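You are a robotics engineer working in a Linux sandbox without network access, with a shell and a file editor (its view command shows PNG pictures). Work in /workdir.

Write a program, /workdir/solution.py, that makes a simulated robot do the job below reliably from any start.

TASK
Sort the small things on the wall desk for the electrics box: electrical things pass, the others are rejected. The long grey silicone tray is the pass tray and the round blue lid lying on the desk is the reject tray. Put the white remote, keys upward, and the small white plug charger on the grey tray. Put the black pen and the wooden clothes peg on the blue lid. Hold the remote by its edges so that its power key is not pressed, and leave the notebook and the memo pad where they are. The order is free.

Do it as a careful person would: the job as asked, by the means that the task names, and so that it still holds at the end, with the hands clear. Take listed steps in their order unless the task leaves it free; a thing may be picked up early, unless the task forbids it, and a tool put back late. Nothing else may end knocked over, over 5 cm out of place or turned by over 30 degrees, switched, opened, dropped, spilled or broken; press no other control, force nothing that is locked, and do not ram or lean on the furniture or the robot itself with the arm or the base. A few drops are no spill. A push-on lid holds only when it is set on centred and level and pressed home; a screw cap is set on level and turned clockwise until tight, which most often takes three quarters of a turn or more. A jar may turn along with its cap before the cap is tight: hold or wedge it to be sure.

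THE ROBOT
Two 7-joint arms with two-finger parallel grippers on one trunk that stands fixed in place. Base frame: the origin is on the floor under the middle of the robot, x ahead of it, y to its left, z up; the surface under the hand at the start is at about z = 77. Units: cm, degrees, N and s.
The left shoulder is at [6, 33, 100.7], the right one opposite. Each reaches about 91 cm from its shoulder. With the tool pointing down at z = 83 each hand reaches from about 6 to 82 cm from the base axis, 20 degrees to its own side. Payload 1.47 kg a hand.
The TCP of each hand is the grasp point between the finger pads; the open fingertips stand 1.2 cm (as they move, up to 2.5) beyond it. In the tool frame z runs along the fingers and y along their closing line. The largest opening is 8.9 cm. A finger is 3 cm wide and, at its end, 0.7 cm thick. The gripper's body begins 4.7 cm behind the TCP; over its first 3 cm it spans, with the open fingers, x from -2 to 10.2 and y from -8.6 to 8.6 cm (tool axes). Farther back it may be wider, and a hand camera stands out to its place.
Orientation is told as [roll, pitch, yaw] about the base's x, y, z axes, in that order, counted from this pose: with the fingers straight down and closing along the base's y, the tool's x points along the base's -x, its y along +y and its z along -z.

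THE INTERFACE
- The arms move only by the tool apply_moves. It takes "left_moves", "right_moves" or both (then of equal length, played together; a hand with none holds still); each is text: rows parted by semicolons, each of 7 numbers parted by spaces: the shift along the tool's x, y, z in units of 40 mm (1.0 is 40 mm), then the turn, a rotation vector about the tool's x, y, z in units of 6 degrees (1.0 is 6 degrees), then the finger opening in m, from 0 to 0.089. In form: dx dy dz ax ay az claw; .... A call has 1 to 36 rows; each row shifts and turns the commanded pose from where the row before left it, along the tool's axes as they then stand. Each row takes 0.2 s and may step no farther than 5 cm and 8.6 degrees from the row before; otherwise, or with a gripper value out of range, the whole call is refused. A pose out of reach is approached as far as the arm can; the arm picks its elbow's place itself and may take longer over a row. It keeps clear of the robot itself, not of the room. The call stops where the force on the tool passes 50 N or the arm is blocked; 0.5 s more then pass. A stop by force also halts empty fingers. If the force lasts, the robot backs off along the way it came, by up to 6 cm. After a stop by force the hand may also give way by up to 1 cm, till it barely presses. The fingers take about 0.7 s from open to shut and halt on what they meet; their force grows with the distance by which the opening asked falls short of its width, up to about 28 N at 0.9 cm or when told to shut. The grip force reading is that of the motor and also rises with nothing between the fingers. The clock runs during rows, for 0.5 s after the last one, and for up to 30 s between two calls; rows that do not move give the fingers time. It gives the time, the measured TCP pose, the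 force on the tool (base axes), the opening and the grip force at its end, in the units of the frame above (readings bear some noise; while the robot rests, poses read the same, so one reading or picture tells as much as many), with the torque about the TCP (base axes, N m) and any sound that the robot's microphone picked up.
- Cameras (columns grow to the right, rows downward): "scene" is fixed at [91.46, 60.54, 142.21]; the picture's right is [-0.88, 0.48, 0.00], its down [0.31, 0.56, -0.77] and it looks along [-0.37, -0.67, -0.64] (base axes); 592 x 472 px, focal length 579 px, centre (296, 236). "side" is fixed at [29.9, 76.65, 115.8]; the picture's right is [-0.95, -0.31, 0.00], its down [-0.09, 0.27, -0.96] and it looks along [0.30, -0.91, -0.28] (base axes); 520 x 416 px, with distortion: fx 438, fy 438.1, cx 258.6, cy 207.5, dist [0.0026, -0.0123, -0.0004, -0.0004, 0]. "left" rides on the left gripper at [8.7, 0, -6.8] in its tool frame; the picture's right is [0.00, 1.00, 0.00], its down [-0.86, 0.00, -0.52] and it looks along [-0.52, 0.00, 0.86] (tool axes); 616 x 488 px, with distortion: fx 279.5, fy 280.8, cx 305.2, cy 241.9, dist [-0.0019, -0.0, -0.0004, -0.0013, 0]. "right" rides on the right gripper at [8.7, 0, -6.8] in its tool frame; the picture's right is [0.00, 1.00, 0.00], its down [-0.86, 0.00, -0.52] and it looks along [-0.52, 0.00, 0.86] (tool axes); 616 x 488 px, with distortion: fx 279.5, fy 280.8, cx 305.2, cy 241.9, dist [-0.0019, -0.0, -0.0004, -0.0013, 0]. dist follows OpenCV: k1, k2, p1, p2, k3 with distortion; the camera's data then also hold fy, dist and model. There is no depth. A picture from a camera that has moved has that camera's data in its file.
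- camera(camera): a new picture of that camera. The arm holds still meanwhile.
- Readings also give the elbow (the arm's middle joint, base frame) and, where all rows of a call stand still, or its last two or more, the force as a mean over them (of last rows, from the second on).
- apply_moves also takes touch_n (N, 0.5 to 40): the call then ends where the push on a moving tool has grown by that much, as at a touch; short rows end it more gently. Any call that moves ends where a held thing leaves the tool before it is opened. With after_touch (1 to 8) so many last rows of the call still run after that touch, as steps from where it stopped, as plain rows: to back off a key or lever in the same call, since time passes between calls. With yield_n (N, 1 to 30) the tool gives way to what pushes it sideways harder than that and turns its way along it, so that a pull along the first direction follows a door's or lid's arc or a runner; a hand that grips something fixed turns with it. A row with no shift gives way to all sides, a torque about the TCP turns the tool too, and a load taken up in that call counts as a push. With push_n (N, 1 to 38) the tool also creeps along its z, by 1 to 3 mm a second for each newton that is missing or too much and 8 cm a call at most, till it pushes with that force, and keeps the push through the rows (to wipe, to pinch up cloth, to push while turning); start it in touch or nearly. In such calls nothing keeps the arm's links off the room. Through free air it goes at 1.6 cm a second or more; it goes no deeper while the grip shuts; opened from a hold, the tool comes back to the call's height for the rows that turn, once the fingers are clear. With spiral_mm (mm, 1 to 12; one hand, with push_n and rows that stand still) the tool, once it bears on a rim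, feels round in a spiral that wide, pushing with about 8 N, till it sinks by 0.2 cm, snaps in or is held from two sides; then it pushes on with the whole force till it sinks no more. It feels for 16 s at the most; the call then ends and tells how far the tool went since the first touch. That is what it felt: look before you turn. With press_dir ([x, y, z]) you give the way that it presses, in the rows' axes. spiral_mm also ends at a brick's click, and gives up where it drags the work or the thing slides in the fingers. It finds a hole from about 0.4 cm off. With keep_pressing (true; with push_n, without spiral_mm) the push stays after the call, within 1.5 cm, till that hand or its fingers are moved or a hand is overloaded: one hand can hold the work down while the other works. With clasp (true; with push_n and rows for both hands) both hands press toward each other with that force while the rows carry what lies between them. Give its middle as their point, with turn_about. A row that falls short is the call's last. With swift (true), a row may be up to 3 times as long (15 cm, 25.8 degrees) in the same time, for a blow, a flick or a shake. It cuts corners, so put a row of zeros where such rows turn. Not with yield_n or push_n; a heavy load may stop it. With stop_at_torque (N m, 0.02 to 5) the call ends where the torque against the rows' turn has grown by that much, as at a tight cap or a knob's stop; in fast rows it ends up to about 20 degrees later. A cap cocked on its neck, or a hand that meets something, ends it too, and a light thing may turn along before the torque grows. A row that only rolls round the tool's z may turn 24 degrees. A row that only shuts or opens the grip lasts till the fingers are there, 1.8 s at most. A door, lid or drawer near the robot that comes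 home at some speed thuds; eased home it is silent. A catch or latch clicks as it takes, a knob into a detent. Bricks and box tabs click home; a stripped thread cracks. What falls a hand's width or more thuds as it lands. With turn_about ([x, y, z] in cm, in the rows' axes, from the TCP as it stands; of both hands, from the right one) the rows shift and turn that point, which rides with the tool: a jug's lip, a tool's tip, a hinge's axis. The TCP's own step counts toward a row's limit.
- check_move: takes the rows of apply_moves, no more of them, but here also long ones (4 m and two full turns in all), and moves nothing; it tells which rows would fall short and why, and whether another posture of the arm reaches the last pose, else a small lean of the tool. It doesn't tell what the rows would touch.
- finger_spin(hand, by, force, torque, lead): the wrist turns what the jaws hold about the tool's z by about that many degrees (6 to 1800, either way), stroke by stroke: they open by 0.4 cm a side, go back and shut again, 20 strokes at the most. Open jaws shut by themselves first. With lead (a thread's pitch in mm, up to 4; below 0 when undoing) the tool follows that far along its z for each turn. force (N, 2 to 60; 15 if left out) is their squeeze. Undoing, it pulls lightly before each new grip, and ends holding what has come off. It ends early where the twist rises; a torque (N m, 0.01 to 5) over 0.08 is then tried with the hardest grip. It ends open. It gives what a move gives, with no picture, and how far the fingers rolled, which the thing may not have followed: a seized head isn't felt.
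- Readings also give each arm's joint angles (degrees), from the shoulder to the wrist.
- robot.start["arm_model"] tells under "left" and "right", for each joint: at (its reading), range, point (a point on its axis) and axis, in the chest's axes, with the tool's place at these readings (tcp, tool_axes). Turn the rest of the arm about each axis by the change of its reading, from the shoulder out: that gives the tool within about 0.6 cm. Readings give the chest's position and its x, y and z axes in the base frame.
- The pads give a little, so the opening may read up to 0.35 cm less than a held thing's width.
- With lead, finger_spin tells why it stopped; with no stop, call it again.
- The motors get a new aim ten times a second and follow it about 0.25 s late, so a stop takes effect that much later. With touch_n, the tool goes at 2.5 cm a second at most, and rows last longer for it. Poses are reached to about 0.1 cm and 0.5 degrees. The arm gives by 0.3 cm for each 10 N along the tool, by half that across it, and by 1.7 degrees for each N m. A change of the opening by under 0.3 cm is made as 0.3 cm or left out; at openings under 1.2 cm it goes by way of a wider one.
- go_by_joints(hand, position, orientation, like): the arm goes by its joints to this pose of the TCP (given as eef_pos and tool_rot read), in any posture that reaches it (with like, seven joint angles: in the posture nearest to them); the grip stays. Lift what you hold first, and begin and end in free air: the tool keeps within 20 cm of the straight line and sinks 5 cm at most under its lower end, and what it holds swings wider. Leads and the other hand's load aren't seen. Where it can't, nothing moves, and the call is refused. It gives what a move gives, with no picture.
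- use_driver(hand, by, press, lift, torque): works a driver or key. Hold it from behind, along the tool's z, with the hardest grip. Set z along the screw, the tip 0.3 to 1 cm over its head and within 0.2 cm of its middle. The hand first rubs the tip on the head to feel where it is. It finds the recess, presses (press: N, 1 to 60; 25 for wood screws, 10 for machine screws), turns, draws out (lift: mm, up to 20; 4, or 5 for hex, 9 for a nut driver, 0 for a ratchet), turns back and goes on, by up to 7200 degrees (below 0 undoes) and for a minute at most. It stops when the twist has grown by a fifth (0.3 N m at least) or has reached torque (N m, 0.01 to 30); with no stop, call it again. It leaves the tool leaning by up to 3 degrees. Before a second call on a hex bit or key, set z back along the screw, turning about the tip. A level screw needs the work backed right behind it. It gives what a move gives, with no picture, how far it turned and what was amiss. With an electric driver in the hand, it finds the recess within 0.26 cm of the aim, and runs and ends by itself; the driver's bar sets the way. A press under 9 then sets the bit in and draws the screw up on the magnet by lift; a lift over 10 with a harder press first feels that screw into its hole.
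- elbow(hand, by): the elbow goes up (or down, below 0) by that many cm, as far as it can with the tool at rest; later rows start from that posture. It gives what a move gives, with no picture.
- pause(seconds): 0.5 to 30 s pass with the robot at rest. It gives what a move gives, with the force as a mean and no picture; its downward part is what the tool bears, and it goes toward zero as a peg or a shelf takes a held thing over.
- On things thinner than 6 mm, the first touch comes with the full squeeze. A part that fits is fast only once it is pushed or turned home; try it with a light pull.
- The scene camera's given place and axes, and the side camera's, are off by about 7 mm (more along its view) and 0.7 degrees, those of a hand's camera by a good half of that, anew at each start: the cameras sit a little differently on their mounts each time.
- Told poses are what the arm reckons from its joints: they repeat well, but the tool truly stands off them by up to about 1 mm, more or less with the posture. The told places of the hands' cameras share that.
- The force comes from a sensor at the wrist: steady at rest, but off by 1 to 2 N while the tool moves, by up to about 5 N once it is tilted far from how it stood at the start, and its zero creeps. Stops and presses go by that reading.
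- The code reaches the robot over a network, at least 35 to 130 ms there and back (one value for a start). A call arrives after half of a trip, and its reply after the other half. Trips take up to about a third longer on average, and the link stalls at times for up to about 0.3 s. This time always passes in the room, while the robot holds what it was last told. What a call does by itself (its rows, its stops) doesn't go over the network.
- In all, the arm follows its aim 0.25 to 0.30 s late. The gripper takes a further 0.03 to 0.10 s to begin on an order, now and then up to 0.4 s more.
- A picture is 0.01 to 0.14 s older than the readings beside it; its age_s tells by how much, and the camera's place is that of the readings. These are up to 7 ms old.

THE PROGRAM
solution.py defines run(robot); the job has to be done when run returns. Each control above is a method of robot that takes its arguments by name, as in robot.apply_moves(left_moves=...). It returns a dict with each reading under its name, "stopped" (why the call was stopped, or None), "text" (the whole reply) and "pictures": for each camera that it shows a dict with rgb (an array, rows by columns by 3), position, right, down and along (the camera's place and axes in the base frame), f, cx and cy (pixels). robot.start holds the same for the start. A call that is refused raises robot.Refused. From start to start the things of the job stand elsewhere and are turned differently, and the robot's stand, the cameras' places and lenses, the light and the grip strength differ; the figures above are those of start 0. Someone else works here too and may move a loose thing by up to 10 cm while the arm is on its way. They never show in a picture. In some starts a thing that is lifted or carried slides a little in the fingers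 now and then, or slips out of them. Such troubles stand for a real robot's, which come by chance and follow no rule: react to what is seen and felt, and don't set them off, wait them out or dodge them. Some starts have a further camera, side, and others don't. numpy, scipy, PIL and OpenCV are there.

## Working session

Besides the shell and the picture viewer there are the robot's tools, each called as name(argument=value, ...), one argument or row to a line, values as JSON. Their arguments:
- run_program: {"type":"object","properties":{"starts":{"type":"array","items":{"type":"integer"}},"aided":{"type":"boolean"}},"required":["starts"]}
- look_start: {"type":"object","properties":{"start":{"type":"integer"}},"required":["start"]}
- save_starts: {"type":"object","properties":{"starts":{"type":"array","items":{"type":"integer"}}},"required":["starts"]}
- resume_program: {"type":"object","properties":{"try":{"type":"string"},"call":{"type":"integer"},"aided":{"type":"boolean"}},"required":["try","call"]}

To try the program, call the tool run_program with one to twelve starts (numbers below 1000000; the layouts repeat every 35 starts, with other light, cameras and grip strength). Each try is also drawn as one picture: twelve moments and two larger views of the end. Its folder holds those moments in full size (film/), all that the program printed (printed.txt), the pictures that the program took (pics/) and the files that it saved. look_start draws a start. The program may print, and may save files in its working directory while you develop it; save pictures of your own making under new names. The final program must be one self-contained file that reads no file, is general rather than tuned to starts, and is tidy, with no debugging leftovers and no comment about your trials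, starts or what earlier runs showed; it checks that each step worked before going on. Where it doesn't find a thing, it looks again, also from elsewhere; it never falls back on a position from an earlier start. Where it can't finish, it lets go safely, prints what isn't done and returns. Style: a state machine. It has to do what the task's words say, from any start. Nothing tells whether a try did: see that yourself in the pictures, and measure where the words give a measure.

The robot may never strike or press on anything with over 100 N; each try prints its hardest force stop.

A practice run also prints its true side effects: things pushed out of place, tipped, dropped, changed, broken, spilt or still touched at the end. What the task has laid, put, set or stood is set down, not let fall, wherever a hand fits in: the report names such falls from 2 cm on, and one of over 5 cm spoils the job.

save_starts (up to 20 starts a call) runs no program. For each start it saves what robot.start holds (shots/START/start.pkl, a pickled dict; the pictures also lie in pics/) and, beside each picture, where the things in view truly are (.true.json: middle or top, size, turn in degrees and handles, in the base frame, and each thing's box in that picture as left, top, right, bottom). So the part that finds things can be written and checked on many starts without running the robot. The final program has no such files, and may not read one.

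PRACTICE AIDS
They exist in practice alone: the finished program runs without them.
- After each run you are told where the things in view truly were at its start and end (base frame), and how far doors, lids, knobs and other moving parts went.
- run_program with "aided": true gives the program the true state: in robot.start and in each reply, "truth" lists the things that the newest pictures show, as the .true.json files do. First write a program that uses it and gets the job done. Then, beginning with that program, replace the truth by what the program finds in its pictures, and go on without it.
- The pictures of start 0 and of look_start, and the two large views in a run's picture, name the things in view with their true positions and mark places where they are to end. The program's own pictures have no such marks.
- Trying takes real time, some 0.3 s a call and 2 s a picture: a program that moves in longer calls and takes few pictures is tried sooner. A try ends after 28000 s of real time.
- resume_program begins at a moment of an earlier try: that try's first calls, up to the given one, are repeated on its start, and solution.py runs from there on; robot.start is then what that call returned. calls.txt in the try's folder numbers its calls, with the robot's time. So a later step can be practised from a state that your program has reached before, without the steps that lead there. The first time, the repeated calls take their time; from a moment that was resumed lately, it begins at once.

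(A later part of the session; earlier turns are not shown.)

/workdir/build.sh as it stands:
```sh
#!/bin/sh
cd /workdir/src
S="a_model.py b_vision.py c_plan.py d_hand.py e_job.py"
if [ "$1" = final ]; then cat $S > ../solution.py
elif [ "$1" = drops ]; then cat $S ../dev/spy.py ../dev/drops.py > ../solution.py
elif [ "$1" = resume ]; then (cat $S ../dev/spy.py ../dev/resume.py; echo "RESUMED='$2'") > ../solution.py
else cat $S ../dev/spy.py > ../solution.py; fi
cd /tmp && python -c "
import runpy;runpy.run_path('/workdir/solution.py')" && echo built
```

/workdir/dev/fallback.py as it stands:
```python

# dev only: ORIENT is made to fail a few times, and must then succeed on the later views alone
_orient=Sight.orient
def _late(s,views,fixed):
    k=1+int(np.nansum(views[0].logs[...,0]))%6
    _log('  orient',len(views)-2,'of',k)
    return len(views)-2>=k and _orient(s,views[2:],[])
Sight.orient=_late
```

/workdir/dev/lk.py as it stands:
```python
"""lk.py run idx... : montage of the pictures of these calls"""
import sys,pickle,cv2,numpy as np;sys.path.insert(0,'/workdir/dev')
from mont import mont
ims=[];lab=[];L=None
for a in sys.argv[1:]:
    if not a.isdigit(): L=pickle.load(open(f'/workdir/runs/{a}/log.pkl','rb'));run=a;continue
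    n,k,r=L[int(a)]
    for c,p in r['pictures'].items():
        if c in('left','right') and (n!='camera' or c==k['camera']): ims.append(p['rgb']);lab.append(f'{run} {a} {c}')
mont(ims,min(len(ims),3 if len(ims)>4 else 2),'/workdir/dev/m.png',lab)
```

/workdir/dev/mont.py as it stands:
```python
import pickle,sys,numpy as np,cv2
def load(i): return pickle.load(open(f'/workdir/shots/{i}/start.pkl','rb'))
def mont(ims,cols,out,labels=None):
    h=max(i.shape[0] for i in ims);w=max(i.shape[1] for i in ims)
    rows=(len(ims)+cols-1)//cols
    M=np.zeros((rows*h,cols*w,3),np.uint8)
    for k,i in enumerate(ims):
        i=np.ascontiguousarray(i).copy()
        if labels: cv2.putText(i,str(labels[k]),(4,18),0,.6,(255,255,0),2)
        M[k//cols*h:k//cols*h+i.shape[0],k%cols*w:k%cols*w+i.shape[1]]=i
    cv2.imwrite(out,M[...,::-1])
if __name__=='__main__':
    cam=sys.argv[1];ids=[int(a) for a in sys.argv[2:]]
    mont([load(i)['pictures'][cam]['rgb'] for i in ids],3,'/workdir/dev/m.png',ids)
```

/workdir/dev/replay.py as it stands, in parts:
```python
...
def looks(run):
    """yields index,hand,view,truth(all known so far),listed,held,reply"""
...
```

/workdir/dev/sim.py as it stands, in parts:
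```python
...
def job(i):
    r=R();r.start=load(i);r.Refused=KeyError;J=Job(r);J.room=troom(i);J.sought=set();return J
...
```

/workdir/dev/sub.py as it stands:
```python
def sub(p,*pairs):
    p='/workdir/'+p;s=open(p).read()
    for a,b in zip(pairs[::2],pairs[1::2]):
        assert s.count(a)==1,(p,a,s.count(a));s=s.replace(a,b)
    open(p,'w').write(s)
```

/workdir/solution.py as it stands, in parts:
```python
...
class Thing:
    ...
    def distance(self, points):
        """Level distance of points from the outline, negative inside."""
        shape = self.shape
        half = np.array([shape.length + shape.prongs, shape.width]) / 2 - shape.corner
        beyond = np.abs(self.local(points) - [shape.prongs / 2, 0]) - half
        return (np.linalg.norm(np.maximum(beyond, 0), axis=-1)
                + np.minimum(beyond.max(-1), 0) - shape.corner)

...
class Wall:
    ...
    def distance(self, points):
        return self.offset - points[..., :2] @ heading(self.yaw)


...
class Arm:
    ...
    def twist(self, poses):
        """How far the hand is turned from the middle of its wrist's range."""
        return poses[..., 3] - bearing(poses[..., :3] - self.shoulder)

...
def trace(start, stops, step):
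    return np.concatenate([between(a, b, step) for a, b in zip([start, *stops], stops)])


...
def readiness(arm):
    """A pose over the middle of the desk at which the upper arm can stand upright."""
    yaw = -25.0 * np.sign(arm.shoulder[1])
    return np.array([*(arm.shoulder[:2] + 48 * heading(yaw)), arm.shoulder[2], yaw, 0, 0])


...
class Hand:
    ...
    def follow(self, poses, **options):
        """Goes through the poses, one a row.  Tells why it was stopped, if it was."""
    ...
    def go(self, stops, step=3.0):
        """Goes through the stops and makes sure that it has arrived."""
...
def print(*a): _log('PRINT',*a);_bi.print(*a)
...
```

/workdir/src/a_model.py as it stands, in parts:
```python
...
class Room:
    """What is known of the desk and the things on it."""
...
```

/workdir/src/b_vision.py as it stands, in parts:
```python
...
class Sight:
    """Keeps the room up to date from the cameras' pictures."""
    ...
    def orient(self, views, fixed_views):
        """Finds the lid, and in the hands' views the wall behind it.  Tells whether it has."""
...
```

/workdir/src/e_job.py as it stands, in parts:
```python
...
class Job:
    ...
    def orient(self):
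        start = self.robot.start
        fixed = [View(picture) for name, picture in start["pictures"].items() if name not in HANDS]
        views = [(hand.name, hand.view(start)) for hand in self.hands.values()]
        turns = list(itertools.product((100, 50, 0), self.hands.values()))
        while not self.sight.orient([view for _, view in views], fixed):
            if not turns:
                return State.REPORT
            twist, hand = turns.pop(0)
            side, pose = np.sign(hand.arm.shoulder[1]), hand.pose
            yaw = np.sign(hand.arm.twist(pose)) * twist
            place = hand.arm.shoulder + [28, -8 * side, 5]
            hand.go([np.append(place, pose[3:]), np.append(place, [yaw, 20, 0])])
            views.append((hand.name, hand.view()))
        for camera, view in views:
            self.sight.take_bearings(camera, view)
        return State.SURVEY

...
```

View /workdir/dev/m.png

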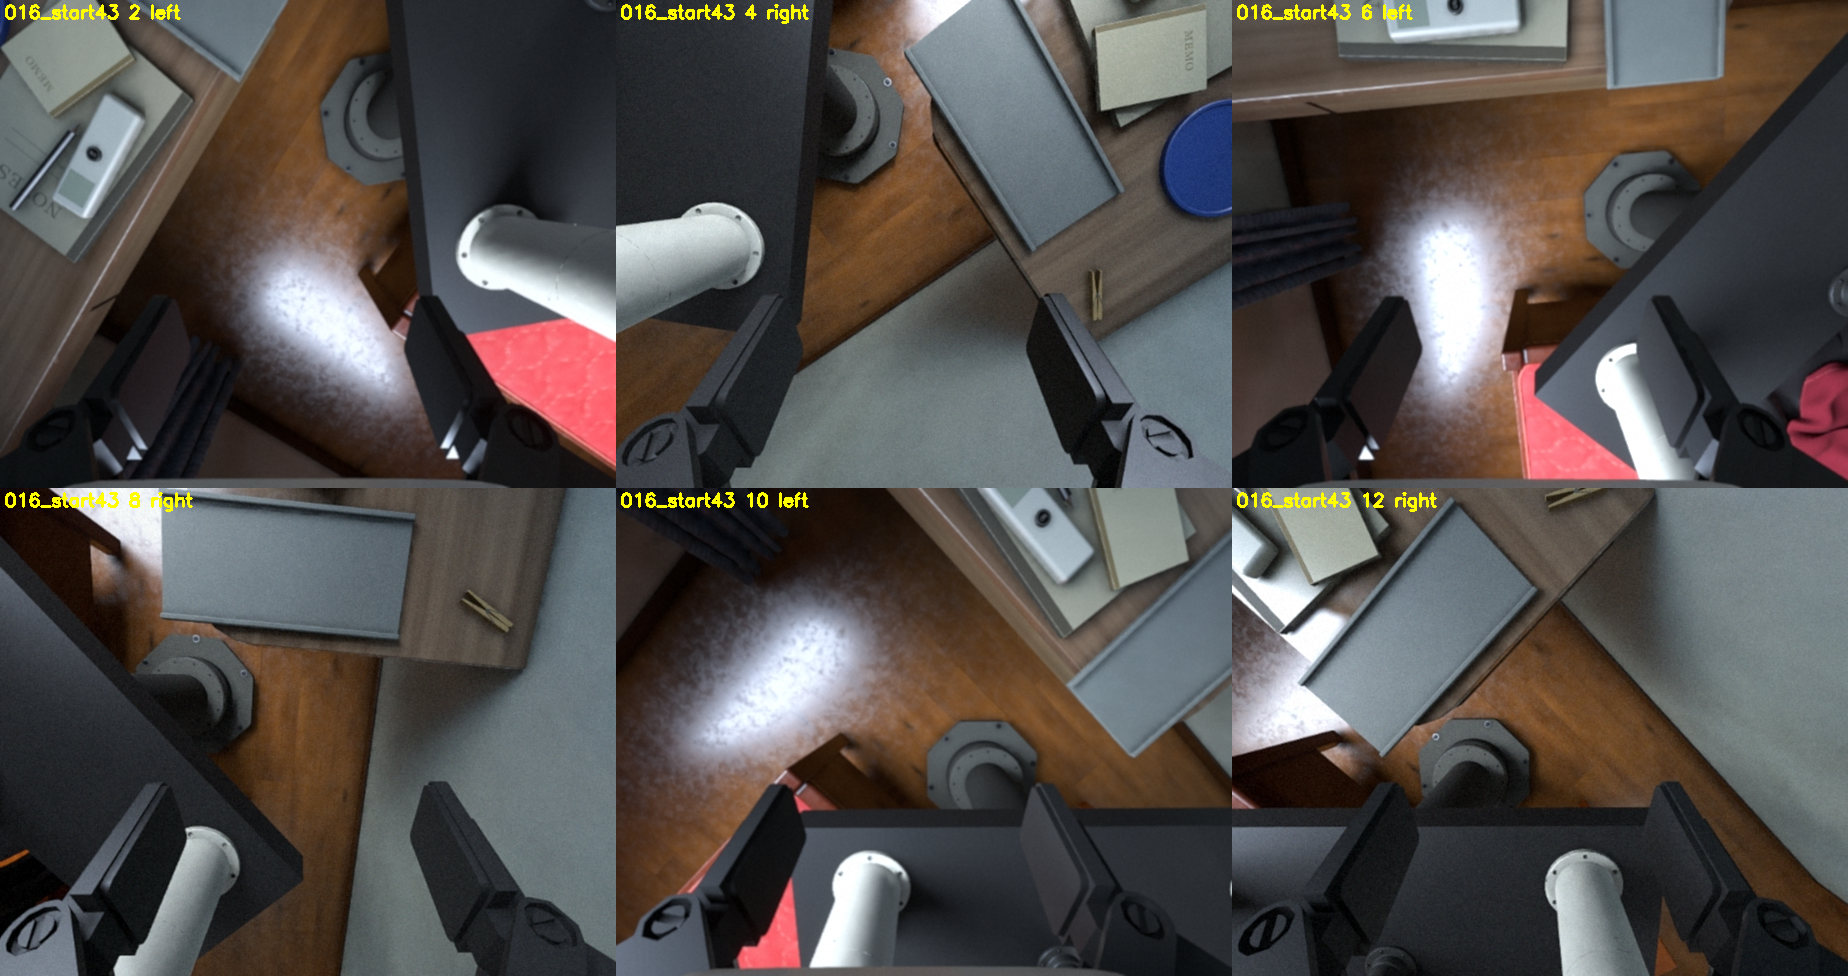

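```bash
cd /workdir/dev && python - <<'E'
from sub import sub
sub('src/e_job.py',
'''        turns = list(itertools.product((100, 50, 0), self.hands.values()))
''','''        turns = list(itertools.product(self.hands.values(), (0, -35, 35)))
''',
'''            twist, hand = turns.pop(0)
            side, pose = np.sign(hand.arm.shoulder[1]), hand.pose
            yaw = np.sign(hand.arm.twist(pose)) * twist
            place = hand.arm.shoulder + [28, -8 * side, 5]
            hand.go([np.append(place, pose[3:]), np.append(place, [yaw, 20, 0])])
''','''            hand, turn = turns.pop(0)
            hand.go([readiness(hand.arm) + [0, 0, 3, turn, 35, 0]])
''')
E
python - <<'E'
from sim import *
for i in range(20):
    J=job(i);w=J.room.wall
    print(i,*[(h.pose.round(0).tolist(),'wall %.0f'%w.distance(h.pose)) for h in J.hands.values()],'ready %.0f'%w.distance(readiness(J.hands['right'].arm)))
E
cd ..; sh build.sh && cat dev/fallback.py >> solution.py
```

```text
0 ([48.0, 21.0, 99.0, -180.0, -0.0, 0.0], 'wall 52') ([43.0, -16.0, 106.0, 180.0, -0.0, 0.0], 'wall 28') ready 27
1 ([44.0, 15.0, 102.0, -180.0, -0.0, 0.0], 'wall 55') ([43.0, -18.0, 106.0, 180.0, -0.0, 0.0], 'wall 33') ready 32
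2 ([43.0, 18.0, 101.0, -180.0, -0.0, 0.0], 'wall 53') ([47.0, -23.0, 98.0, 180.0, -0.0, 0.0], 'wall 21') ready 27
3 ([37.0, 13.0, 108.0, -180.0, -0.0, 0.0], 'wall 54') ([43.0, -16.0, 103.0, 180.0, -0.0, 0.0], 'wall 29') ready 27
4 ([37.0, 13.0, 107.0, -180.0, -0.0, 0.0], 'wall 54') ([44.0, -21.0, 98.0, 180.0, -0.0, 0.0], 'wall 25') ready 27
5 ([41.0, 21.0, 103.0, -180.0, -0.0, 0.0], 'wall 56') ([37.0, -12.0, 108.0, 180.0, -0.0, 0.0], 'wall 36') ready 27
6 ([46.0, 28.0, 98.0, -180.0, -0.0, 0.0], 'wall 43') ([46.0, -5.0, 103.0, 180.0, -0.0, 0.0], 'wall 20') ready 12
7 ([39.0, 24.0, 104.0, -180.0, -0.0, 0.0], 'wall 55') ([57.0, -25.0, 98.0, 180.0, -0.0, 0.0], 'wall 8') ready 22
8 ([42.0, 19.0, 101.0, -180.0, -0.0, 0.0], 'wall 54') ([44.0, -24.0, 106.0, 180.0, -0.0, 0.0], 'wall 23') ready 27
9 ([57.0, 30.0, 98.0, -180.0, -0.0, 0.0], 'wall 47') ([45.0, -10.0, 99.0, 180.0, -0.0, 0.0], 'wall 27') ready 22
10 ([42.0, 19.0, 104.0, -180.0, 0.0, -0.0], 'wall 54') ([61.0, -27.0, 99.0, 180.0, -0.0, 0.0], 'wall 9') ready 27
11 ([47.0, 25.0, 99.0, -180.0, -0.0, -0.0], 'wall 45') ([46.0, -7.0, 103.0, 180.0, -0.0, 0.0], 'wall 23') ready 17
12 ([44.0, 15.0, 106.0, -180.0, -0.0, 0.0], 'wall 55') ([42.0, -20.0, 104.0, 180.0, 0.0, 0.0], 'wall 32') ready 32
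13 ([42.0, 20.0, 109.0, -180.0, 0.0, -0.0], 'wall 61') ([44.0, -15.0, 101.0, 180.0, -0.0, 0.0], 'wall 34') ready 32
14 ([38.0, 11.0, 108.0, -180.0, -0.0, 0.0], 'wall 52') ([51.0, -31.0, 103.0, 180.0, -0.0, 0.0], 'wall 13') ready 27
15 ([41.0, 21.0, 102.0, -180.0, -0.0, 0.0], 'wall 61') ([44.0, -15.0, 100.0, 180.0, -0.0, 0.0], 'wall 34') ready 32
16 ([44.0, 15.0, 104.0, -180.0, -0.0, 0.0], 'wall 56') ([47.0, -24.0, 99.0, 180.0, -0.0, 0.0], 'wall 26') ready 32
17 ([41.0, 22.0, 107.0, -180.0, -0.0, 0.0], 'wall 52') ([45.0, -12.0, 99.0, 180.0, -0.0, 0.0], 'wall 26') ready 22
18 ([47.0, 22.0, 98.0, -180.0, -0.0, 0.0], 'wall 48') ([45.0, -12.0, 103.0, 180.0, -0.0, 0.0], 'wall 25') ready 22
19 ([42.0, 18.0, 103.0, -180.0, -0.0, 0.0], 'wall 49') ([43.0, -17.0, 106.0, 180.0, -0.0, 0.0], 'wall 23') ready 22
built
```

```bash
cd /workdir/dev && python - <<'E'
from sub import sub
sub('src/e_job.py',
'''            hand.go([readiness(hand.arm) + [0, 0, 3, turn, 35, 0]])
''','''            outward = 5 * np.sign(hand.arm.shoulder[1])
            pose = readiness(hand.arm) + [-3, outward, 3, turn, 35, 0]
            hand.follow(trace(hand.pose, [pose, pose], 3.0))
''')
E
cd ..; sh build.sh && cat dev/fallback.py >> solution.py
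```

```text
built
```

run_program(
  starts=[46,47,48,76,77],
  aided=true,
)

```text
start 46: the program ran to its end; ended at 179 s after 80 calls; force stops 0; side effects: none; picture: runs/017_start46/film.png
truly, at the start (base frame, cm): air conditioner remote middle [55.4, 18.4, 79.1], turned -45.0 degrees; silicone iron rest middle [40.1, -4.0, 77.6], turned -141.0 degrees; pen middle [62.8, 18.1, 78.7], turned -55.0 degrees; blue tub lid middle [68.7, -2.7, 77.5], turned -45.0 degrees; clothes peg middle [61.2, -11.2, 77.5], turned -83.0 degrees; plug charger middle [85.7, 44.9, 78.2], turned 2.0 degrees; memo pad middle [55.4, 6.4, 78.6], turned -69.0 degrees; peg jaw middle [62.0, -11.6, 77.5], turned to -0.0 degrees (shut 0.0, open 15.0); power key middle [55.1, 18.1, 80.2], slid to -0.0 (shut 0.0, open 0.2); notebook middle [59.1, 14.7, 77.6], turned -51.0 degrees; right desk drawer middle [55.6, 10.0, 68.0], slid to 0.0 (shut 0.0, open 28.0)
truly, at the end (base frame, cm): air conditioner remote middle [38.2, -1.4, 78.5], turned 39.0 degrees; silicone iron rest middle [40.1, -4.0, 77.6], turned -141.0 degrees; pen middle [68.3, -2.9, 78.4], turned -80.0 degrees; blue tub lid middle [68.7, -2.8, 77.5], turned -45.0 degrees; clothes peg middle [68.1, 0.9, 78.4], turned -170.0 degrees; plug charger middle [45.0, -11.3, 78.8], turned -141.0 degrees; power key middle [38.5, -1.8, 79.6], slid to -0.0 (shut 0.0, open 0.2); memo pad middle [55.4, 6.4, 78.6], turned -69.0 degrees; notebook middle [59.1, 14.7, 77.6], turned -51.0 degrees; peg jaw middle [67.7, 0.1, 78.4], turned to -0.0 degrees (shut 0.0, open 15.0); right desk drawer middle [55.6, 10.0, 68.0], slid to 0.0 (shut 0.0, open 28.0)
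truly, parts that move: peg jaw turns from 0 (shut) to 15 (open) degrees: -0 at the start, -0 to -0 on the way, -0 at the end; power key slides from 0 (shut) to 2 (open) mm: -0 at the start, -0 to -0 on the way, -0 at the end; right desk drawer slides from 0 (shut) to 280 (open) mm: 0 at the start, 0 to 0 on the way, 0 at the end; left desk drawer slides from 0 (shut) to 280 (open) mm: 0 at the start, 0 to 0 on the way, 0 at the end

start 47: the program ran to its end; ended at 179 s after 84 calls; force stops 0; side effects: none; picture: runs/017_start47/film.png
truly, at the start (base frame, cm): air conditioner remote middle [60.9, 7.7, 79.1], turned -45.0 degrees; silicone iron rest middle [47.7, -13.8, 77.6], turned 45.0 degrees; pen middle [68.3, 7.4, 78.7], turned -55.0 degrees; blue tub lid middle [74.3, -13.4, 77.5], turned -45.0 degrees; clothes peg middle [58.5, -28.5, 77.5], turned 41.0 degrees; plug charger middle [78.9, 23.8, 78.2], turned 79.0 degrees; peg jaw middle [58.4, -27.7, 77.5], turned to -0.0 degrees (shut 0.0, open 15.0); power key middle [60.6, 7.3, 80.2], slid to -0.0 (shut 0.0, open 0.2); memo pad middle [61.0, -4.4, 78.6], turned -69.0 degrees; notebook middle [64.6, 4.0, 77.6], turned -51.0 degrees; right desk drawer middle [66.3, -0.6, 68.0], slid to 0.0 (shut 0.0, open 28.0)
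truly, at the end (base frame, cm): air conditioner remote middle [45.3, -11.1, 78.5], turned -134.0 degrees; silicone iron rest middle [47.7, -13.8, 77.6], turned 45.0 degrees; pen middle [73.7, -13.4, 78.4], turned -60.0 degrees; blue tub lid middle [74.3, -13.4, 77.5], turned -45.0 degrees; clothes peg middle [76.0, -16.7, 78.4], turned 30.0 degrees; plug charger middle [54.9, -18.9, 78.8], turned 46.0 degrees; power key middle [45.0, -10.7, 79.6], slid to -0.0 (shut 0.0, open 0.2); memo pad middle [61.0, -4.4, 78.6], turned -69.0 degrees; notebook middle [64.6, 4.0, 77.6], turned -51.0 degrees; peg jaw middle [76.1, -15.8, 78.4], turned to -0.0 degrees (shut 0.0, open 15.0); right desk drawer middle [66.3, -0.6, 68.0], slid to 0.0 (shut 0.0, open 28.0)
truly, parts that move: peg jaw turns from 0 (shut) to 15 (open) degrees: -0 at the start, -0 to -0 on the way, -0 at the end; power key slides from 0 (shut) to 2 (open) mm: -0 at the start, -0 to -0 on the way, -0 at the end; right desk drawer slides from 0 (shut) to 280 (open) mm: 0 at the start, 0 to 0 on the way, 0 at the end; left desk drawer slides from 0 (shut) to 280 (open) mm: 0 at the start, 0 to 0 on the way, 0 at the end

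start 48: the program ran to its end; ended at 292 s after 162 calls; force stops 17, the hardest at 75 N; side effects: none; picture: runs/017_start48/film.png
truly, at the start (base frame, cm): air conditioner remote middle [65.5, 7.3, 79.1], turned -45.0 degrees; silicone iron rest middle [52.3, -14.1, 77.6], turned 45.0 degrees; pen middle [72.9, 7.0, 78.7], turned -55.0 degrees; blue tub lid middle [78.8, -13.8, 77.5], turned -45.0 degrees; clothes peg middle [70.7, -27.2, 77.5], turned -82.0 degrees; plug charger middle [89.9, 27.1, 78.2], turned 44.0 degrees; power key middle [65.2, 7.0, 80.2], slid to -0.0 (shut 0.0, open 0.2); notebook middle [69.2, 3.6, 77.6], turned -51.0 degrees; memo pad middle [65.6, -4.7, 78.6], turned -69.0 degrees; peg jaw middle [71.5, -27.5, 77.5], turned to -0.0 degrees (shut 0.0, open 15.0)
truly, at the end (base frame, cm): air conditioner remote middle [65.5, 7.3, 79.1], turned -45.0 degrees; silicone iron rest middle [52.3, -14.1, 77.6], turned 45.0 degrees; pen middle [72.9, 7.0, 78.7], turned -55.0 degrees; blue tub lid middle [78.8, -13.8, 77.5], turned -45.0 degrees; clothes peg middle [70.7, -27.2, 77.5], turned -82.0 degrees; plug charger middle [89.9, 27.1, 78.2], turned 44.0 degrees; peg jaw middle [71.5, -27.5, 77.5], turned to -0.0 degrees (shut 0.0, open 15.0); memo pad middle [65.6, -4.7, 78.6], turned -69.0 degrees; notebook middle [69.2, 3.6, 77.6], turned -51.0 degrees; power key middle [65.2, 7.0, 80.2], slid to -0.0 (shut 0.0, open 0.2); right desk drawer middle [66.3, -0.6, 68.0], slid to 0.0 (shut 0.0, open 28.0)
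truly, parts that move: power key slides from 0 (shut) to 2 (open) mm: -0 at the start, -0 to -0 on the way, -0 at the end; peg jaw turns from 0 (shut) to 15 (open) degrees: -0 at the start, -0 to -0 on the way, -0 at the end; right desk drawer slides from 0 (shut) to 280 (open) mm: 0 at the start, 0 to 0 on the way, 0 at the end
op)
Trouble in SURVEY: the right hand was stopped in row 11 (right hand): the force on the tool passed its limit at 69 N (the readings are from after the stop)
Trouble in SURVEY: the right hand was stopped in row 11 (right hand): the force on the tool passed its limit at 57 N (the readings are from after the stop)
Trouble in SURVEY: the right hand was stopped in row 11 (right hand): the force on the tool passed its limit at 57 N (the readings are from after the stop)
Trouble in SURVEY: the right hand was stopped in row 11 (right hand): the force on the tool passed its limit at 50 N (the readings are from after the stop)
Trouble in SURVEY: the right hand was stopped in row 11 (right hand): the force on the tool passed its limit at 60 N (the readings are from after the stop)
Trouble in SURVEY: the right hand was stopped in row 11 (right hand): the force on the tool passed its limit at 52 N (the readings are from after the stop)
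Trouble in SURVEY: the right hand was stopped in row 11 (right hand): the force on the tool passed its limit at 55 N (the readings are from after the stop)
Trouble in SURVEY: the right hand was stopped in row 11 (right hand): the force on the tool passed its limit at 59 N (the readings are from after the stop)
Trouble in SURVEY: the right hand was stopped in row 11 (right hand): the force on the tool passed its limit at 62 N (the readings are from after the stop)
Trouble in SURVEY: the right hand was stopped in row 11 (right hand): the force on the tool passed its limit at 50 N (the readings are from after the stop)
Trouble in SURVEY: the right hand was stopped in row 10 (right hand): the force on the tool passed its limit at 50 N (the readings are from after the stop)
Trouble in SURVEY: the right hand was stopped in row 9 (right hand): the force on the tool passed its limit at 50 N (the readings are from after the stop)
Trouble in SURVEY: the right hand was stopped in row 10 (right hand): the force on the tool passed its limit at 50 N (the readings are from after the stop)
Trouble in SURVEY: the right hand was stopped in row 11 (right hand): the force on the tool passed its limit at 51 N (the readings are from after the stop)
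Trouble in SURVEY: the right hand was stopped in row 10 (right hand): the force on the tool passed its limit at 50 N (the readings are from after the stop)
Not done: the pen is not on the lid.
Not done: the peg is not on the lid.
Not done: the remote is not on the tray.
Not done: the charger could not be found.

start 76: the program ran to its end; ended at 202 s after 93 calls; force stops 0; side effects: none; picture: runs/017_start76/film.png
truly, at the start (base frame, cm): air conditioner remote middle [56.6, 26.6, 79.1], turned -45.0 degrees; silicone iron rest middle [43.3, 5.2, 77.6], turned 45.0 degrees; pen middle [63.9, 26.3, 78.7], turned -55.0 degrees; blue tub lid middle [69.9, 5.5, 77.5], turned -45.0 degrees; clothes peg middle [58.4, -15.5, 77.5], turned -66.0 degrees; plug charger middle [91.1, 37.6, 78.2], turned 125.0 degrees; peg jaw middle [59.3, -15.7, 77.5], turned to -0.0 degrees (shut 0.0, open 15.0); power key middle [56.2, 26.3, 80.2], slid to -0.0 (shut 0.0, open 0.2); memo pad middle [56.6, 14.6, 78.6], turned -69.0 degrees; notebook middle [60.2, 22.9, 77.6], turned -51.0 degrees; right desk drawer middle [55.6, 17.1, 68.0], slid to 0.0 (shut 0.0, open 28.0)
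truly, at the end (base frame, cm): air conditioner remote middle [41.1, 7.6, 78.5], turned -135.0 degrees; silicone iron rest middle [43.3, 5.2, 77.6], turned 45.0 degrees; pen middle [69.4, 5.2, 78.4], turned -70.0 degrees; blue tub lid middle [69.9, 5.4, 77.5], turned -45.0 degrees; clothes peg middle [69.0, 8.2, 78.4], turned 10.0 degrees; plug charger middle [49.1, -1.6, 78.8], turned -135.0 degrees; power key middle [40.7, 8.0, 79.6], slid to -0.0 (shut 0.0, open 0.2); memo pad middle [56.6, 14.6, 78.6], turned -69.0 degrees; notebook middle [60.2, 22.9, 77.6], turned -51.0 degrees; peg jaw middle [69.3, 9.0, 78.4], turned to -0.0 degrees (shut 0.0, open 15.0); right desk drawer middle [55.6, 17.1, 68.0], slid to 0.0 (shut 0.0, open 28.0)
truly, parts that move: peg jaw turns from 0 (shut) to 15 (open) degrees: -0 at the start, -0 to -0 on the way, -0 at the end; power key slides from 0 (shut) to 2 (open) mm: -0 at the start, -0 to -0 on the way, -0 at the end; right desk drawer slides from 0 (shut) to 280 (open) mm: 0 at the start, 0 to 0 on the way, 0 at the end; left desk drawer slides from 0 (shut) to 280 (open) mm: 0 at the start, 0 to 0 on the way, 0 at the end
Trouble in GRASP: the remote is not where it was

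start 77: the program ran to its end; ended at 89 s after 57 calls; force stops 8, the hardest at 63 N; side effects: none; picture: runs/017_start77/film.png
truly, at the start (base frame, cm): air conditioner remote middle [58.7, 14.6, 79.1], turned -45.0 degrees; silicone iron rest middle [42.1, -10.0, 77.6], turned 45.0 degrees; pen middle [66.0, 14.3, 78.7], turned -55.0 degrees; blue tub lid middle [72.0, -6.5, 77.5], turned -45.0 degrees; clothes peg middle [62.7, -19.7, 77.5], turned -150.0 degrees; plug charger middle [85.4, 28.0, 78.2], turned -36.0 degrees; power key middle [58.3, 14.2, 80.2], slid to -0.0 (shut 0.0, open 0.2); notebook middle [62.4, 10.9, 77.6], turned -51.0 degrees; memo pad middle [58.7, 2.5, 78.6], turned -69.0 degrees; peg jaw middle [62.6, -20.6, 77.5], turned to -0.0 degrees (shut 0.0, open 15.0); right desk drawer middle [59.2, 6.4, 68.0], slid to 0.0 (shut 0.0, open 28.0)
truly, at the end (base frame, cm): air conditioner remote middle [58.7, 14.6, 79.1], turned -45.0 degrees; silicone iron rest middle [42.1, -10.0, 77.6], turned 45.0 degrees; pen middle [66.0, 14.3, 78.7], turned -55.0 degrees; blue tub lid middle [72.0, -6.5, 77.5], turned -45.0 degrees; clothes peg middle [62.7, -19.7, 77.5], turned -150.0 degrees; plug charger middle [85.4, 28.0, 78.2], turned -36.0 degrees; peg jaw middle [62.6, -20.6, 77.5], turned to -0.0 degrees (shut 0.0, open 15.0); memo pad middle [58.7, 2.5, 78.6], turned -69.0 degrees; notebook middle [62.4, 10.9, 77.6], turned -51.0 degrees; power key middle [58.3, 14.2, 80.2], slid to -0.0 (shut 0.0, open 0.2); right desk drawer middle [59.2, 6.4, 68.0], slid to 0.0 (shut 0.0, open 28.0)
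truly, parts that move: power key slides from 0 (shut) to 2 (open) mm: -0 at the start, -0 to -0 on the way, -0 at the end; peg jaw turns from 0 (shut) to 15 (open) degrees: -0 at the start, -0 to -0 on the way, -0 at the end; right desk drawer slides from 0 (shut) to 280 (open) mm: 0 at the start, 0 to 0 on the way, 0 at the end
Trouble in SURVEY: the right hand was stopped in row 9 (right hand): the force on the tool passed its limit at 61 N (the readings are from after the stop)
Trouble in SURVEY: the right hand was stopped in row 2 (right hand): the force on the tool passed its limit at 55 N (the readings are from after the stop)
Trouble in SURVEY: the right hand fell short of its aim
Trouble in SURVEY: the right hand was stopped in row 4 (right hand): the arm was blocked (hand on something outside)
Trouble in SURVEY: the right hand fell short of its aim
Trouble in SURVEY: the right hand was stopped in row 4 (right hand): the force on the tool passed its limit at 57 N (the readings are from after the stop)
Trouble in SURVEY: the right hand fell short of its aim
Trouble in SURVEY: the right hand was stopped in row 4 (right hand): the force on the tool passed its limit at 58 N (the readings are from after the stop)
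Trouble in SURVEY: the right hand fell short of its aim
Trouble in SURVEY: the right hand was stopped in row 3 (right hand): the force on the tool passed its limit at 57 N (the readings are from after the stop)
Trouble in SURVEY: the right hand fell short of its aim
Trouble in SURVEY: the right hand was stopped in row 4 (right hand): the force on the tool passed its limit at 54 N (the readings are from after the stop)
Trouble in SURVEY: the right hand fell short of its aim
Trouble in SURVEY: the right hand was stopped in row 2 (right hand): the force on the tool passed its limit at 63 N (the readings are from after the stop)
Trouble in SURVEY: the right hand fell short of its aim
Trouble in SURVEY: the right hand was stopped in row 4 (right hand): the force on the tool passed its limit at 51 N (the readings are from after the stop)
Trouble in SURVEY: the right hand fell short of its aim
Not done: the pen could not be found.
Not done: the peg is not on the lid.
Not done: the remote could not be found.
Not done: the charger could not be found.
```

```bash
cd /workdir && head -42 runs/017_start48/dbg.txt | cut -c1-250; echo ......; head -36 runs/017_start77/dbg.txt | cut -c1-250
```

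```text
ORIENT
  orient 0 of 2
   . 1 5.8 left 25 [46.45, 17.7, 103.71] [0.2, 34.9, 155.0] F [0.2, 0.0, 0.0] gap 8.89 q [19, -32, 1, 149, 8, 28, -11] e [-4, 37, 128] 
  orient 1 of 2
   . 3 8.0 left 6 [46.53, 17.77, 103.72] [-0.3, 35.0, 119.7] F [-0.1, -0.2, 0.1] gap 8.89 q [40, -29, -26, 141, 19, 41, -58] e [0, 41, 129] 
  orient 2 of 2
   . 5 10.9 left 10 [46.49, 17.68, 103.7] [0.3, 35.1, -169.6] F [0.1, 0.1, 0.1] gap 8.89 q [-6, -34, 31, 145, -4, 35, 38] e [-6, 29, 128] 
  orient 3 of 2
SURVEY
   . 7 17.4 right 26 [28.03, -40.97, 105.65] [0.0, 0.0, -180.0] F [0.1, 0.2, -0.2] gap 8.89 q [1, -51, -13, 141, -10, 89, -7] e [-14, -34, 123] 
   . 8 21.5 left 17 [67.93, -18.16, 100.5] [-0.2, 39.5, 134.9] F [0.0, 0.2, -0.1] gap 8.89 q [13, 52, 46, 63, -44, 39, 14] e [30, 24, 116] 
  look 9 left lid(0.2 0.0 0) | sought charger memo notebook peg pen remote tray | cpu 0.7
   . 10 25.5 left 13 [41.12, -4.87, 102.36] [0.2, 30.3, 134.9] F [0.2, 0.2, -0.1] gap 8.89 q [-71, 22, 122, 130, -36, 36, 28] e [13, 40, 129] 
   . 11 28.2 left 10 [49.37, 12.72, 100.83] [0.0, 0.3, 155.3] F [-0.1, 0.3, -0.1] gap 8.89 q [-60, 16, 93, 109, -17, 72, 14] e [14, 37, 129] 
   . 12 29.2 left elbow [49.38, 12.76, 100.81] [-0.1, -0.2, 155.2] F [0.1, 0.1, 0.0] gap 8.89 q [-59, 10, 89, 109, -11, 71, 9] e [13, 35, 129] left hand out of reach, approached as far as the arm can: row 1 
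   . 13 31.7 left go_by_joints [49.36, 12.77, 100.84] [-0.1, -0.2, 155.1] F [0.1, 0.2, -0.1] gap 8.89 q [12, 0, 13, 110, 0, 70, 0] e [11, 31, 130] 
   . 14 34.3 left 10 [41.17, -4.98, 102.49] [-0.3, 29.9, 135.0] F [0.1, 0.3, -0.2] gap 8.89 q [23, -12, 23, 131, 7, 30, -2] e [4, 32, 130] 
  look 15 left tray(0.7 0.0 0) memo(0.5 -0.7 -0) remote(0.8 -0.5 0) | sought charger notebook peg pen | cpu 1.1
   . 16 38.3 left 10 [54.48, -18.39, 102.56] [0.2, 30.2, 135.2] F [0.2, 0.3, -0.1] gap 8.89 q [28, 26, 23, 86, -17, 40, 12] e [20, 23, 125] 
  look 17 left lid(0.3 -0.2 0) tray(-0.0 -0.1 0) memo(0.5 -0.2 -1) peg(0.1 -0.2 0) | sought charger notebook pen | cpu 1.0
   . 18 42.4 left 12 [79.34, -15.6, 94.9] [-0.2, 59.8, 134.5] F [0.5, 0.2, -0.2] gap 8.89 q [18, 68, 31, 49, -18, 9, -14] e [33, 21, 107] 
  look 19 left lid=(0.3 -0.2 0) | sought charger notebook pen | cpu 0.6
   . 20 49.1 left 27 [27.8, 30.78, 105.65] [0.1, 0.1, -180.0] F [0.2, 0.2, 0.0] gap 8.89 q [6, -52, -1, 143, 0, 90, 6] e [-14, 35, 123] 
   . 21 54.8 right 25 [36.25, -9.73, 100.81] [0.1, 40.0, -44.9] F [0.0, -0.4, -0.2] gap 8.89 q [89, -19, -66, 123, 21, 79, -115] e [11, -40, 129] 
   . 22 59.8 right 22 [49.51, -12.75, 100.7] [0.1, 0.1, -155.1] F [-0.2, 0.1, -0.3] gap 8.89 q [50, 1, -25, 110, 0, 70, 0] e [11, -30, 130] 
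   . 23 60.8 right elbow [49.49, -12.75, 100.69] [0.1, 0.1, -155.1] F [-0.1, -0.3, -0.4] gap 8.89 q [50, 1, -25, 110, 0, 70, 0] e [11, -31, 130] right hand out of reach, approached as far as the arm can: row 1 
   . 24 65.8 right 22 [36.19, -9.77, 100.76] [0.0, 40.3, -45.0] F [0.0, -0.5, 0.0] gap 8.89 q [87, -17, -64, 123, 23, 80, -116] e [10, -40, 129] 
  look 25 right  | sought charger notebook pen | cpu 0.5
   . 26 71.5 right 22 [49.52, -12.68, 100.64] [0.2, -0.1, -155.2] F [-0.2, -0.1, -0.1] gap 8.89 q [49, 1, -24, 109, 0, 70, 0] e [11, -30, 130] 
   . 27 72.4 right elbow [49.51, -12.68, 100.65] [0.2, -0.1, -155.1] F [0.1, 0.2, -0.1] gap 8.89 q [49, 1, -24, 109, 0, 70, 0] e [11, -30, 130] right hand out of reach, approached as far as the arm can: row 1 
   . 28 75.4 right 12 [71.33, -25.04, 102.55] [0.2, 30.0, -164.8] F [-0.2, -0.3, 0.2] gap 8.89 q [35, 18, -32, 99, 23, 38, -24] e [18, -28, 127] 
  look 29 right lid(0.2 0.2 0) memo(0.3 0.4 -0) remote=(0.8 -0.5 0) pen(0.8 9.9 4) BAD peg(-0.2 0.1 1) | sought charger | cpu 0.6
   . 30 79.3 right 13 [45.43, -9.99, 103.63] [-0.2, 19.9, -150.2] F [-0.3, -0.6, 0.1] gap 8.89 q [50, -20, -18, 131, -9, 48, 7] e [4, -38, 130] 
  look 31 right tray(0.5 -0.1 -0) memo(0.2 -0.6 -0) peg=(-0.2 0.1 1) | sought charger | cpu 0.2
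   . 32 82.3 right 10 [59.1, -21.8, 103.62] [0.0, 20.1, -164.9] F [-0.1, -0.3, 0.2] gap 8.89 q [42, -3, -30, 115, 0, 47, -3] e [10, -33, 130] 
  look 33 right lid=(0.2 0.2 0) tray=(0.5 -0.1 -0) memo(0.4 0.1 -0) pen=(0.8 9.9 4) BAD peg(0.1 -0.1 -0) | sought charger | cpu 0.3
   . 34 84.9 right 12 [73.57, -25.54, 101.84] [0.2, 31.6, -165.4] F [-2.2, -0.3, 0.4] gap 8.89 q [30, 21, -28, 96, 25, 36, -25] e [20, -28, 126] STOP stopped in row 8 (right hand): the force on the tool passed its limit at 75 N (the reading
PRINT Trouble in SURVEY: the right hand was stopped in row 8 (right hand): the force on the tool passed its limit at 75 N (the readings are from after the stop)
RECOVER
  look 35 right lid(0.2 0.2 0) memo=(0.4 0.1 -0) pen(0.8 9.9 4) BAD peg(-0.1 0.1 -1) | sought charger | cpu 0.4
SURVEY
   . 36 86.9 right 4 [71.41, -24.85, 102.59] [-0.4, 29.9, -164.9] F [0.1, -0.6, 0.0] gap 8.89 q [32, 17, -29, 99, 22, 38, -23] e [19, -28, 127] 
......
ORIENT
  orient 0 of 1
   . 1 5.9 left 25 [46.49, 17.71, 103.64] [0.4, 34.9, 155.2] F [-0.2, 0.3, 0.0] gap 8.88 q [30, -32, -10, 149, -4, 28, -2] e [-3, 39, 128] 
  orient 1 of 1
   . 3 8.1 left 6 [46.53, 17.69, 103.77] [-0.1, 35.2, 120.0] F [-0.4, 0.1, 0.0] gap 8.88 q [54, -34, -38, 142, 5, 40, -47] e [1, 45, 127] 
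  orient 2 of 1
   . 5 11.1 left 10 [46.48, 17.78, 103.68] [-0.2, 35.2, -170.0] F [-0.1, 0.2, -0.4] gap 8.88 q [6, -30, 20, 144, -17, 37, 47] e [-5, 32, 129] 
  orient 3 of 1
SURVEY
   . 7 17.4 right 26 [27.99, -41.0, 105.71] [-0.3, 0.0, -179.9] F [-0.1, 0.2, 0.1] gap 8.88 q [-4, -50, -10, 141, -8, 89, -10] e [-13, -33, 123] 
   . 8 21.0 left 15 [65.57, -11.61, 102.45] [-0.2, 29.6, 135.0] F [-0.2, 0.0, -0.2] gap 8.88 q [18, 36, 27, 72, -16, 46, -1] e [25, 24, 121] 
  look 9 left lid(0.1 -0.1 0) peg(0.1 -0.0 -0) | sought charger memo notebook pen remote tray | cpu 0.8
   . 10 27.1 left 22 [28.11, 31.19, 105.46] [0.1, 0.3, 179.7] F [0.1, -0.1, 0.1] gap 8.88 q [-2, -52, 4, 143, 3, 89, 0] e [-14, 32, 123] 
   . 11 30.9 right 16 [38.14, -5.58, 103.34] [0.1, 19.7, -135.0] F [0.0, -0.2, 0.0] gap 8.88 q [23, -26, 15, 137, 12, 50, -14] e [-2, -35, 129] 
  look 12 right lid=(0.1 -0.1 0) peg=(0.1 -0.0 -0) | sought charger memo notebook pen remote tray | cpu 1.0
   . 13 34.5 right 9 [51.16, -16.58, 103.56] [-0.3, 20.1, -165.2] F [0.0, 0.2, -0.2] gap 8.88 q [8, -14, 12, 127, 2, 47, 4] e [4, -32, 130] 
  look 14 right lid=(0.1 -0.1 0) memo(0.2 0.0 -0) peg(0.3 -0.0 0) | sought charger notebook pen remote tray | cpu 1.0
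   . 15 37.8 right 13 [67.12, -18.12, 103.14] [1.6, 27.5, -166.5] F [-2.9, 1.2, 0.2] gap 8.88 q [6, 10, 8, 104, -6, 38, 5] e [16, -31, 129] STOP stopped in row 9 (right hand): the force on the tool passed its limit at 61 N (the reading
PRINT Trouble in SURVEY: the right hand was stopped in row 9 (right hand): the force on the tool passed its limit at 61 N (the readings are from after the stop)
RECOVER
  look 16 right lid(0.1 -0.3 0) peg(0.1 0.1 0) | sought charger notebook pen remote tray | cpu 0.7
SURVEY
   . 17 40.2 right 5 [67.35, -17.24, 103.35] [0.1, 21.3, -167.4] F [-25.3, 7.2, -1.7] gap 8.88 q [7, 15, 9, 95, -4, 49, 4] e [18, -31, 128] 
   . 18 41.3 right 2 [67.55, -17.37, 103.31] [0.8, 22.7, -168.1] F [-1.1, 1.2, -0.4] gap 8.88 q [8, 14, 8, 97, -5, 47, 6] e [18, -31, 128] STOP stopped in row 2 (right hand): the force on the tool passed its limit at 55 N (the reading
PRINT Trouble in SURVEY: the right hand was stopped in row 2 (right hand): the force on the tool passed its limit at 55 N (the readings are from after the stop)
RECOVER
  look 19 right lid(-0.1 -0.2 0) peg(0.2 0.1 -1) | sought charger notebook pen remote tray | cpu 0.9
SURVEY
   . 20 43.7 right 4 [65.99, -17.85, 103.5] [0.8, 18.8, -162.1] F [-6.8, 17.1, -1.1] gap 8.68 q [6, 13, 9, 96, -2, 53, -2] e [18, -31, 128] 
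   . 21 44.8 right 2 [66.19, -18.06, 103.64] [1.7, 20.0, -163.4] F [-8.5, 33.1, -0.6] gap 8.53 q [6, 13, 9, 97, -4, 51, 0] e [17, -31, 128] 
PRINT Trouble in SURVEY: the right hand fell short of its aim
RECOVER
  look 22 right lid(0.1 -0.1 0) peg(0.1 0.1 -1) | sought charger notebook pen remote tray | cpu 0.9
SURVEY
   . 23 47.6 right 4 [66.32, -18.37, 103.69] [3.8, 20.7, -163.9] F [-2.4, 2.0, 0.9] gap 8.88 q [7, 12, 8, 97, -7, 50, 3] e [17, -31, 128] STOP stopped in row 4 (right hand): the arm was blocked (hand on something outside); the comman
PRINT Trouble in SURVEY: the right hand was stopped in row 4 (right hand): the arm was blocked (hand on something outside)
```

View /workdir/runs/017_start48/film.png

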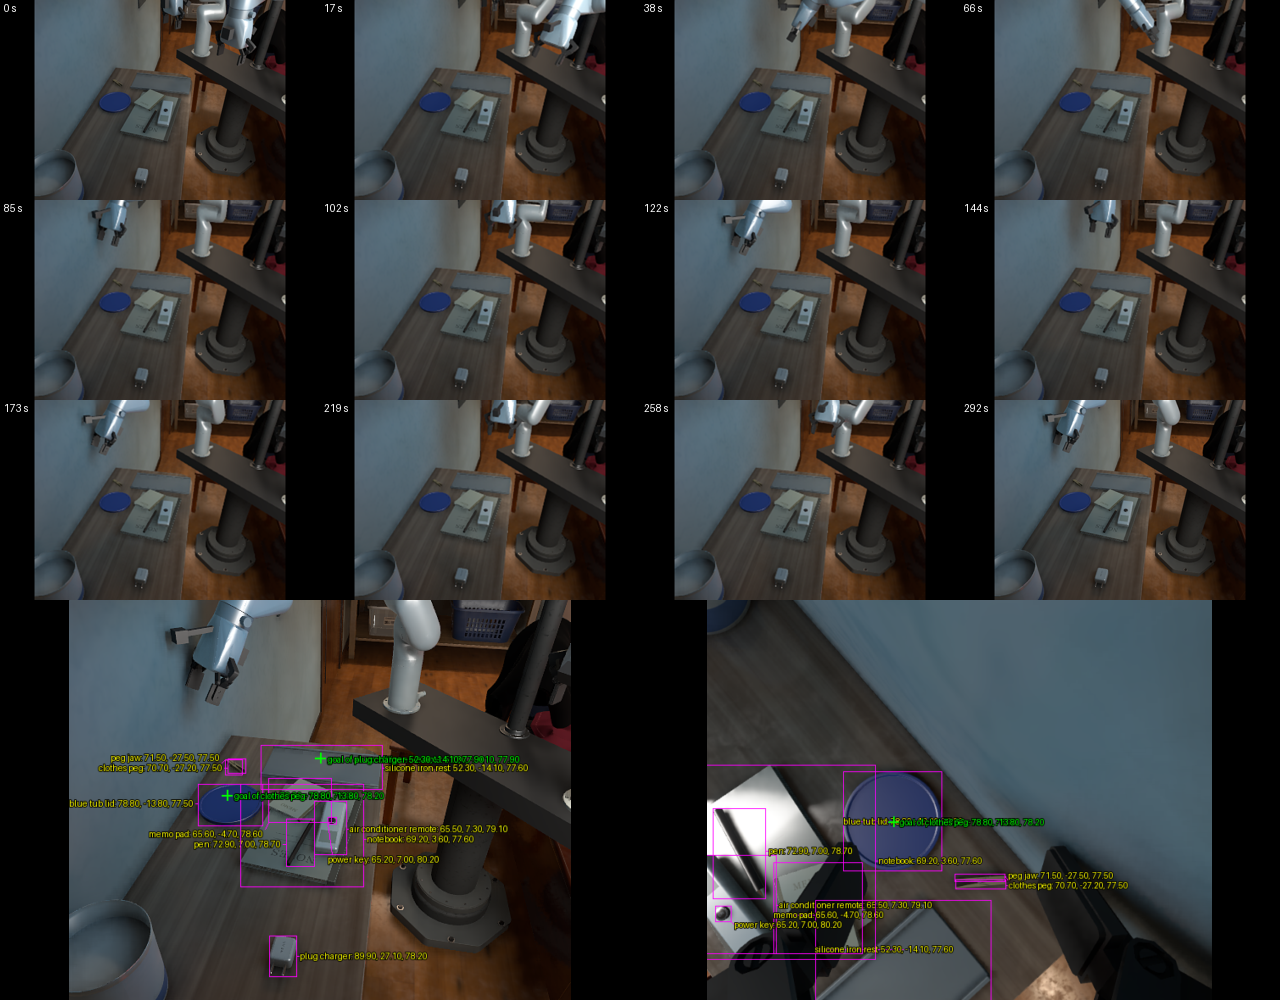

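```bash
cd /workdir/dev && cat > c1.py <<'E'
from replay import *
for run in sys.argv[1:]:
    V=[(i,h.name,v) for i,h,v,*_ in looks(run) if 0<i<=6]
    for k in range(1,len(V)+1):
        room=Room();s=Sight(room);ok=s.orient([v for *_,v in V[:k]],[])
        print(run,k,ok,room.things.get('lid') and room.things['lid'].xy.round(1),room.wall)
E
python c1.py 017_start48 017_start77 017_start46; python lk.py 017_start48 2 4 6 017_start77 2 4 6
```

```text
017_start48 1 False None None
017_start48 2 False None None
017_start48 3 True [ 79.1 -13.7] Wall(yaw=np.float64(62.19746873972813), offset=np.float64(39.80920293458289))
017_start77 1 False None None
017_start77 2 False None None
017_start77 3 True [71.8 -6.6] Wall(yaw=np.float64(62.725274049728604), offset=np.float64(41.99860978988132))
017_start46 1 False None None
017_start46 2 True [68.6 -2.7] Wall(yaw=np.float64(-44.246056073108235), offset=np.float64(59.98793144181385))
```

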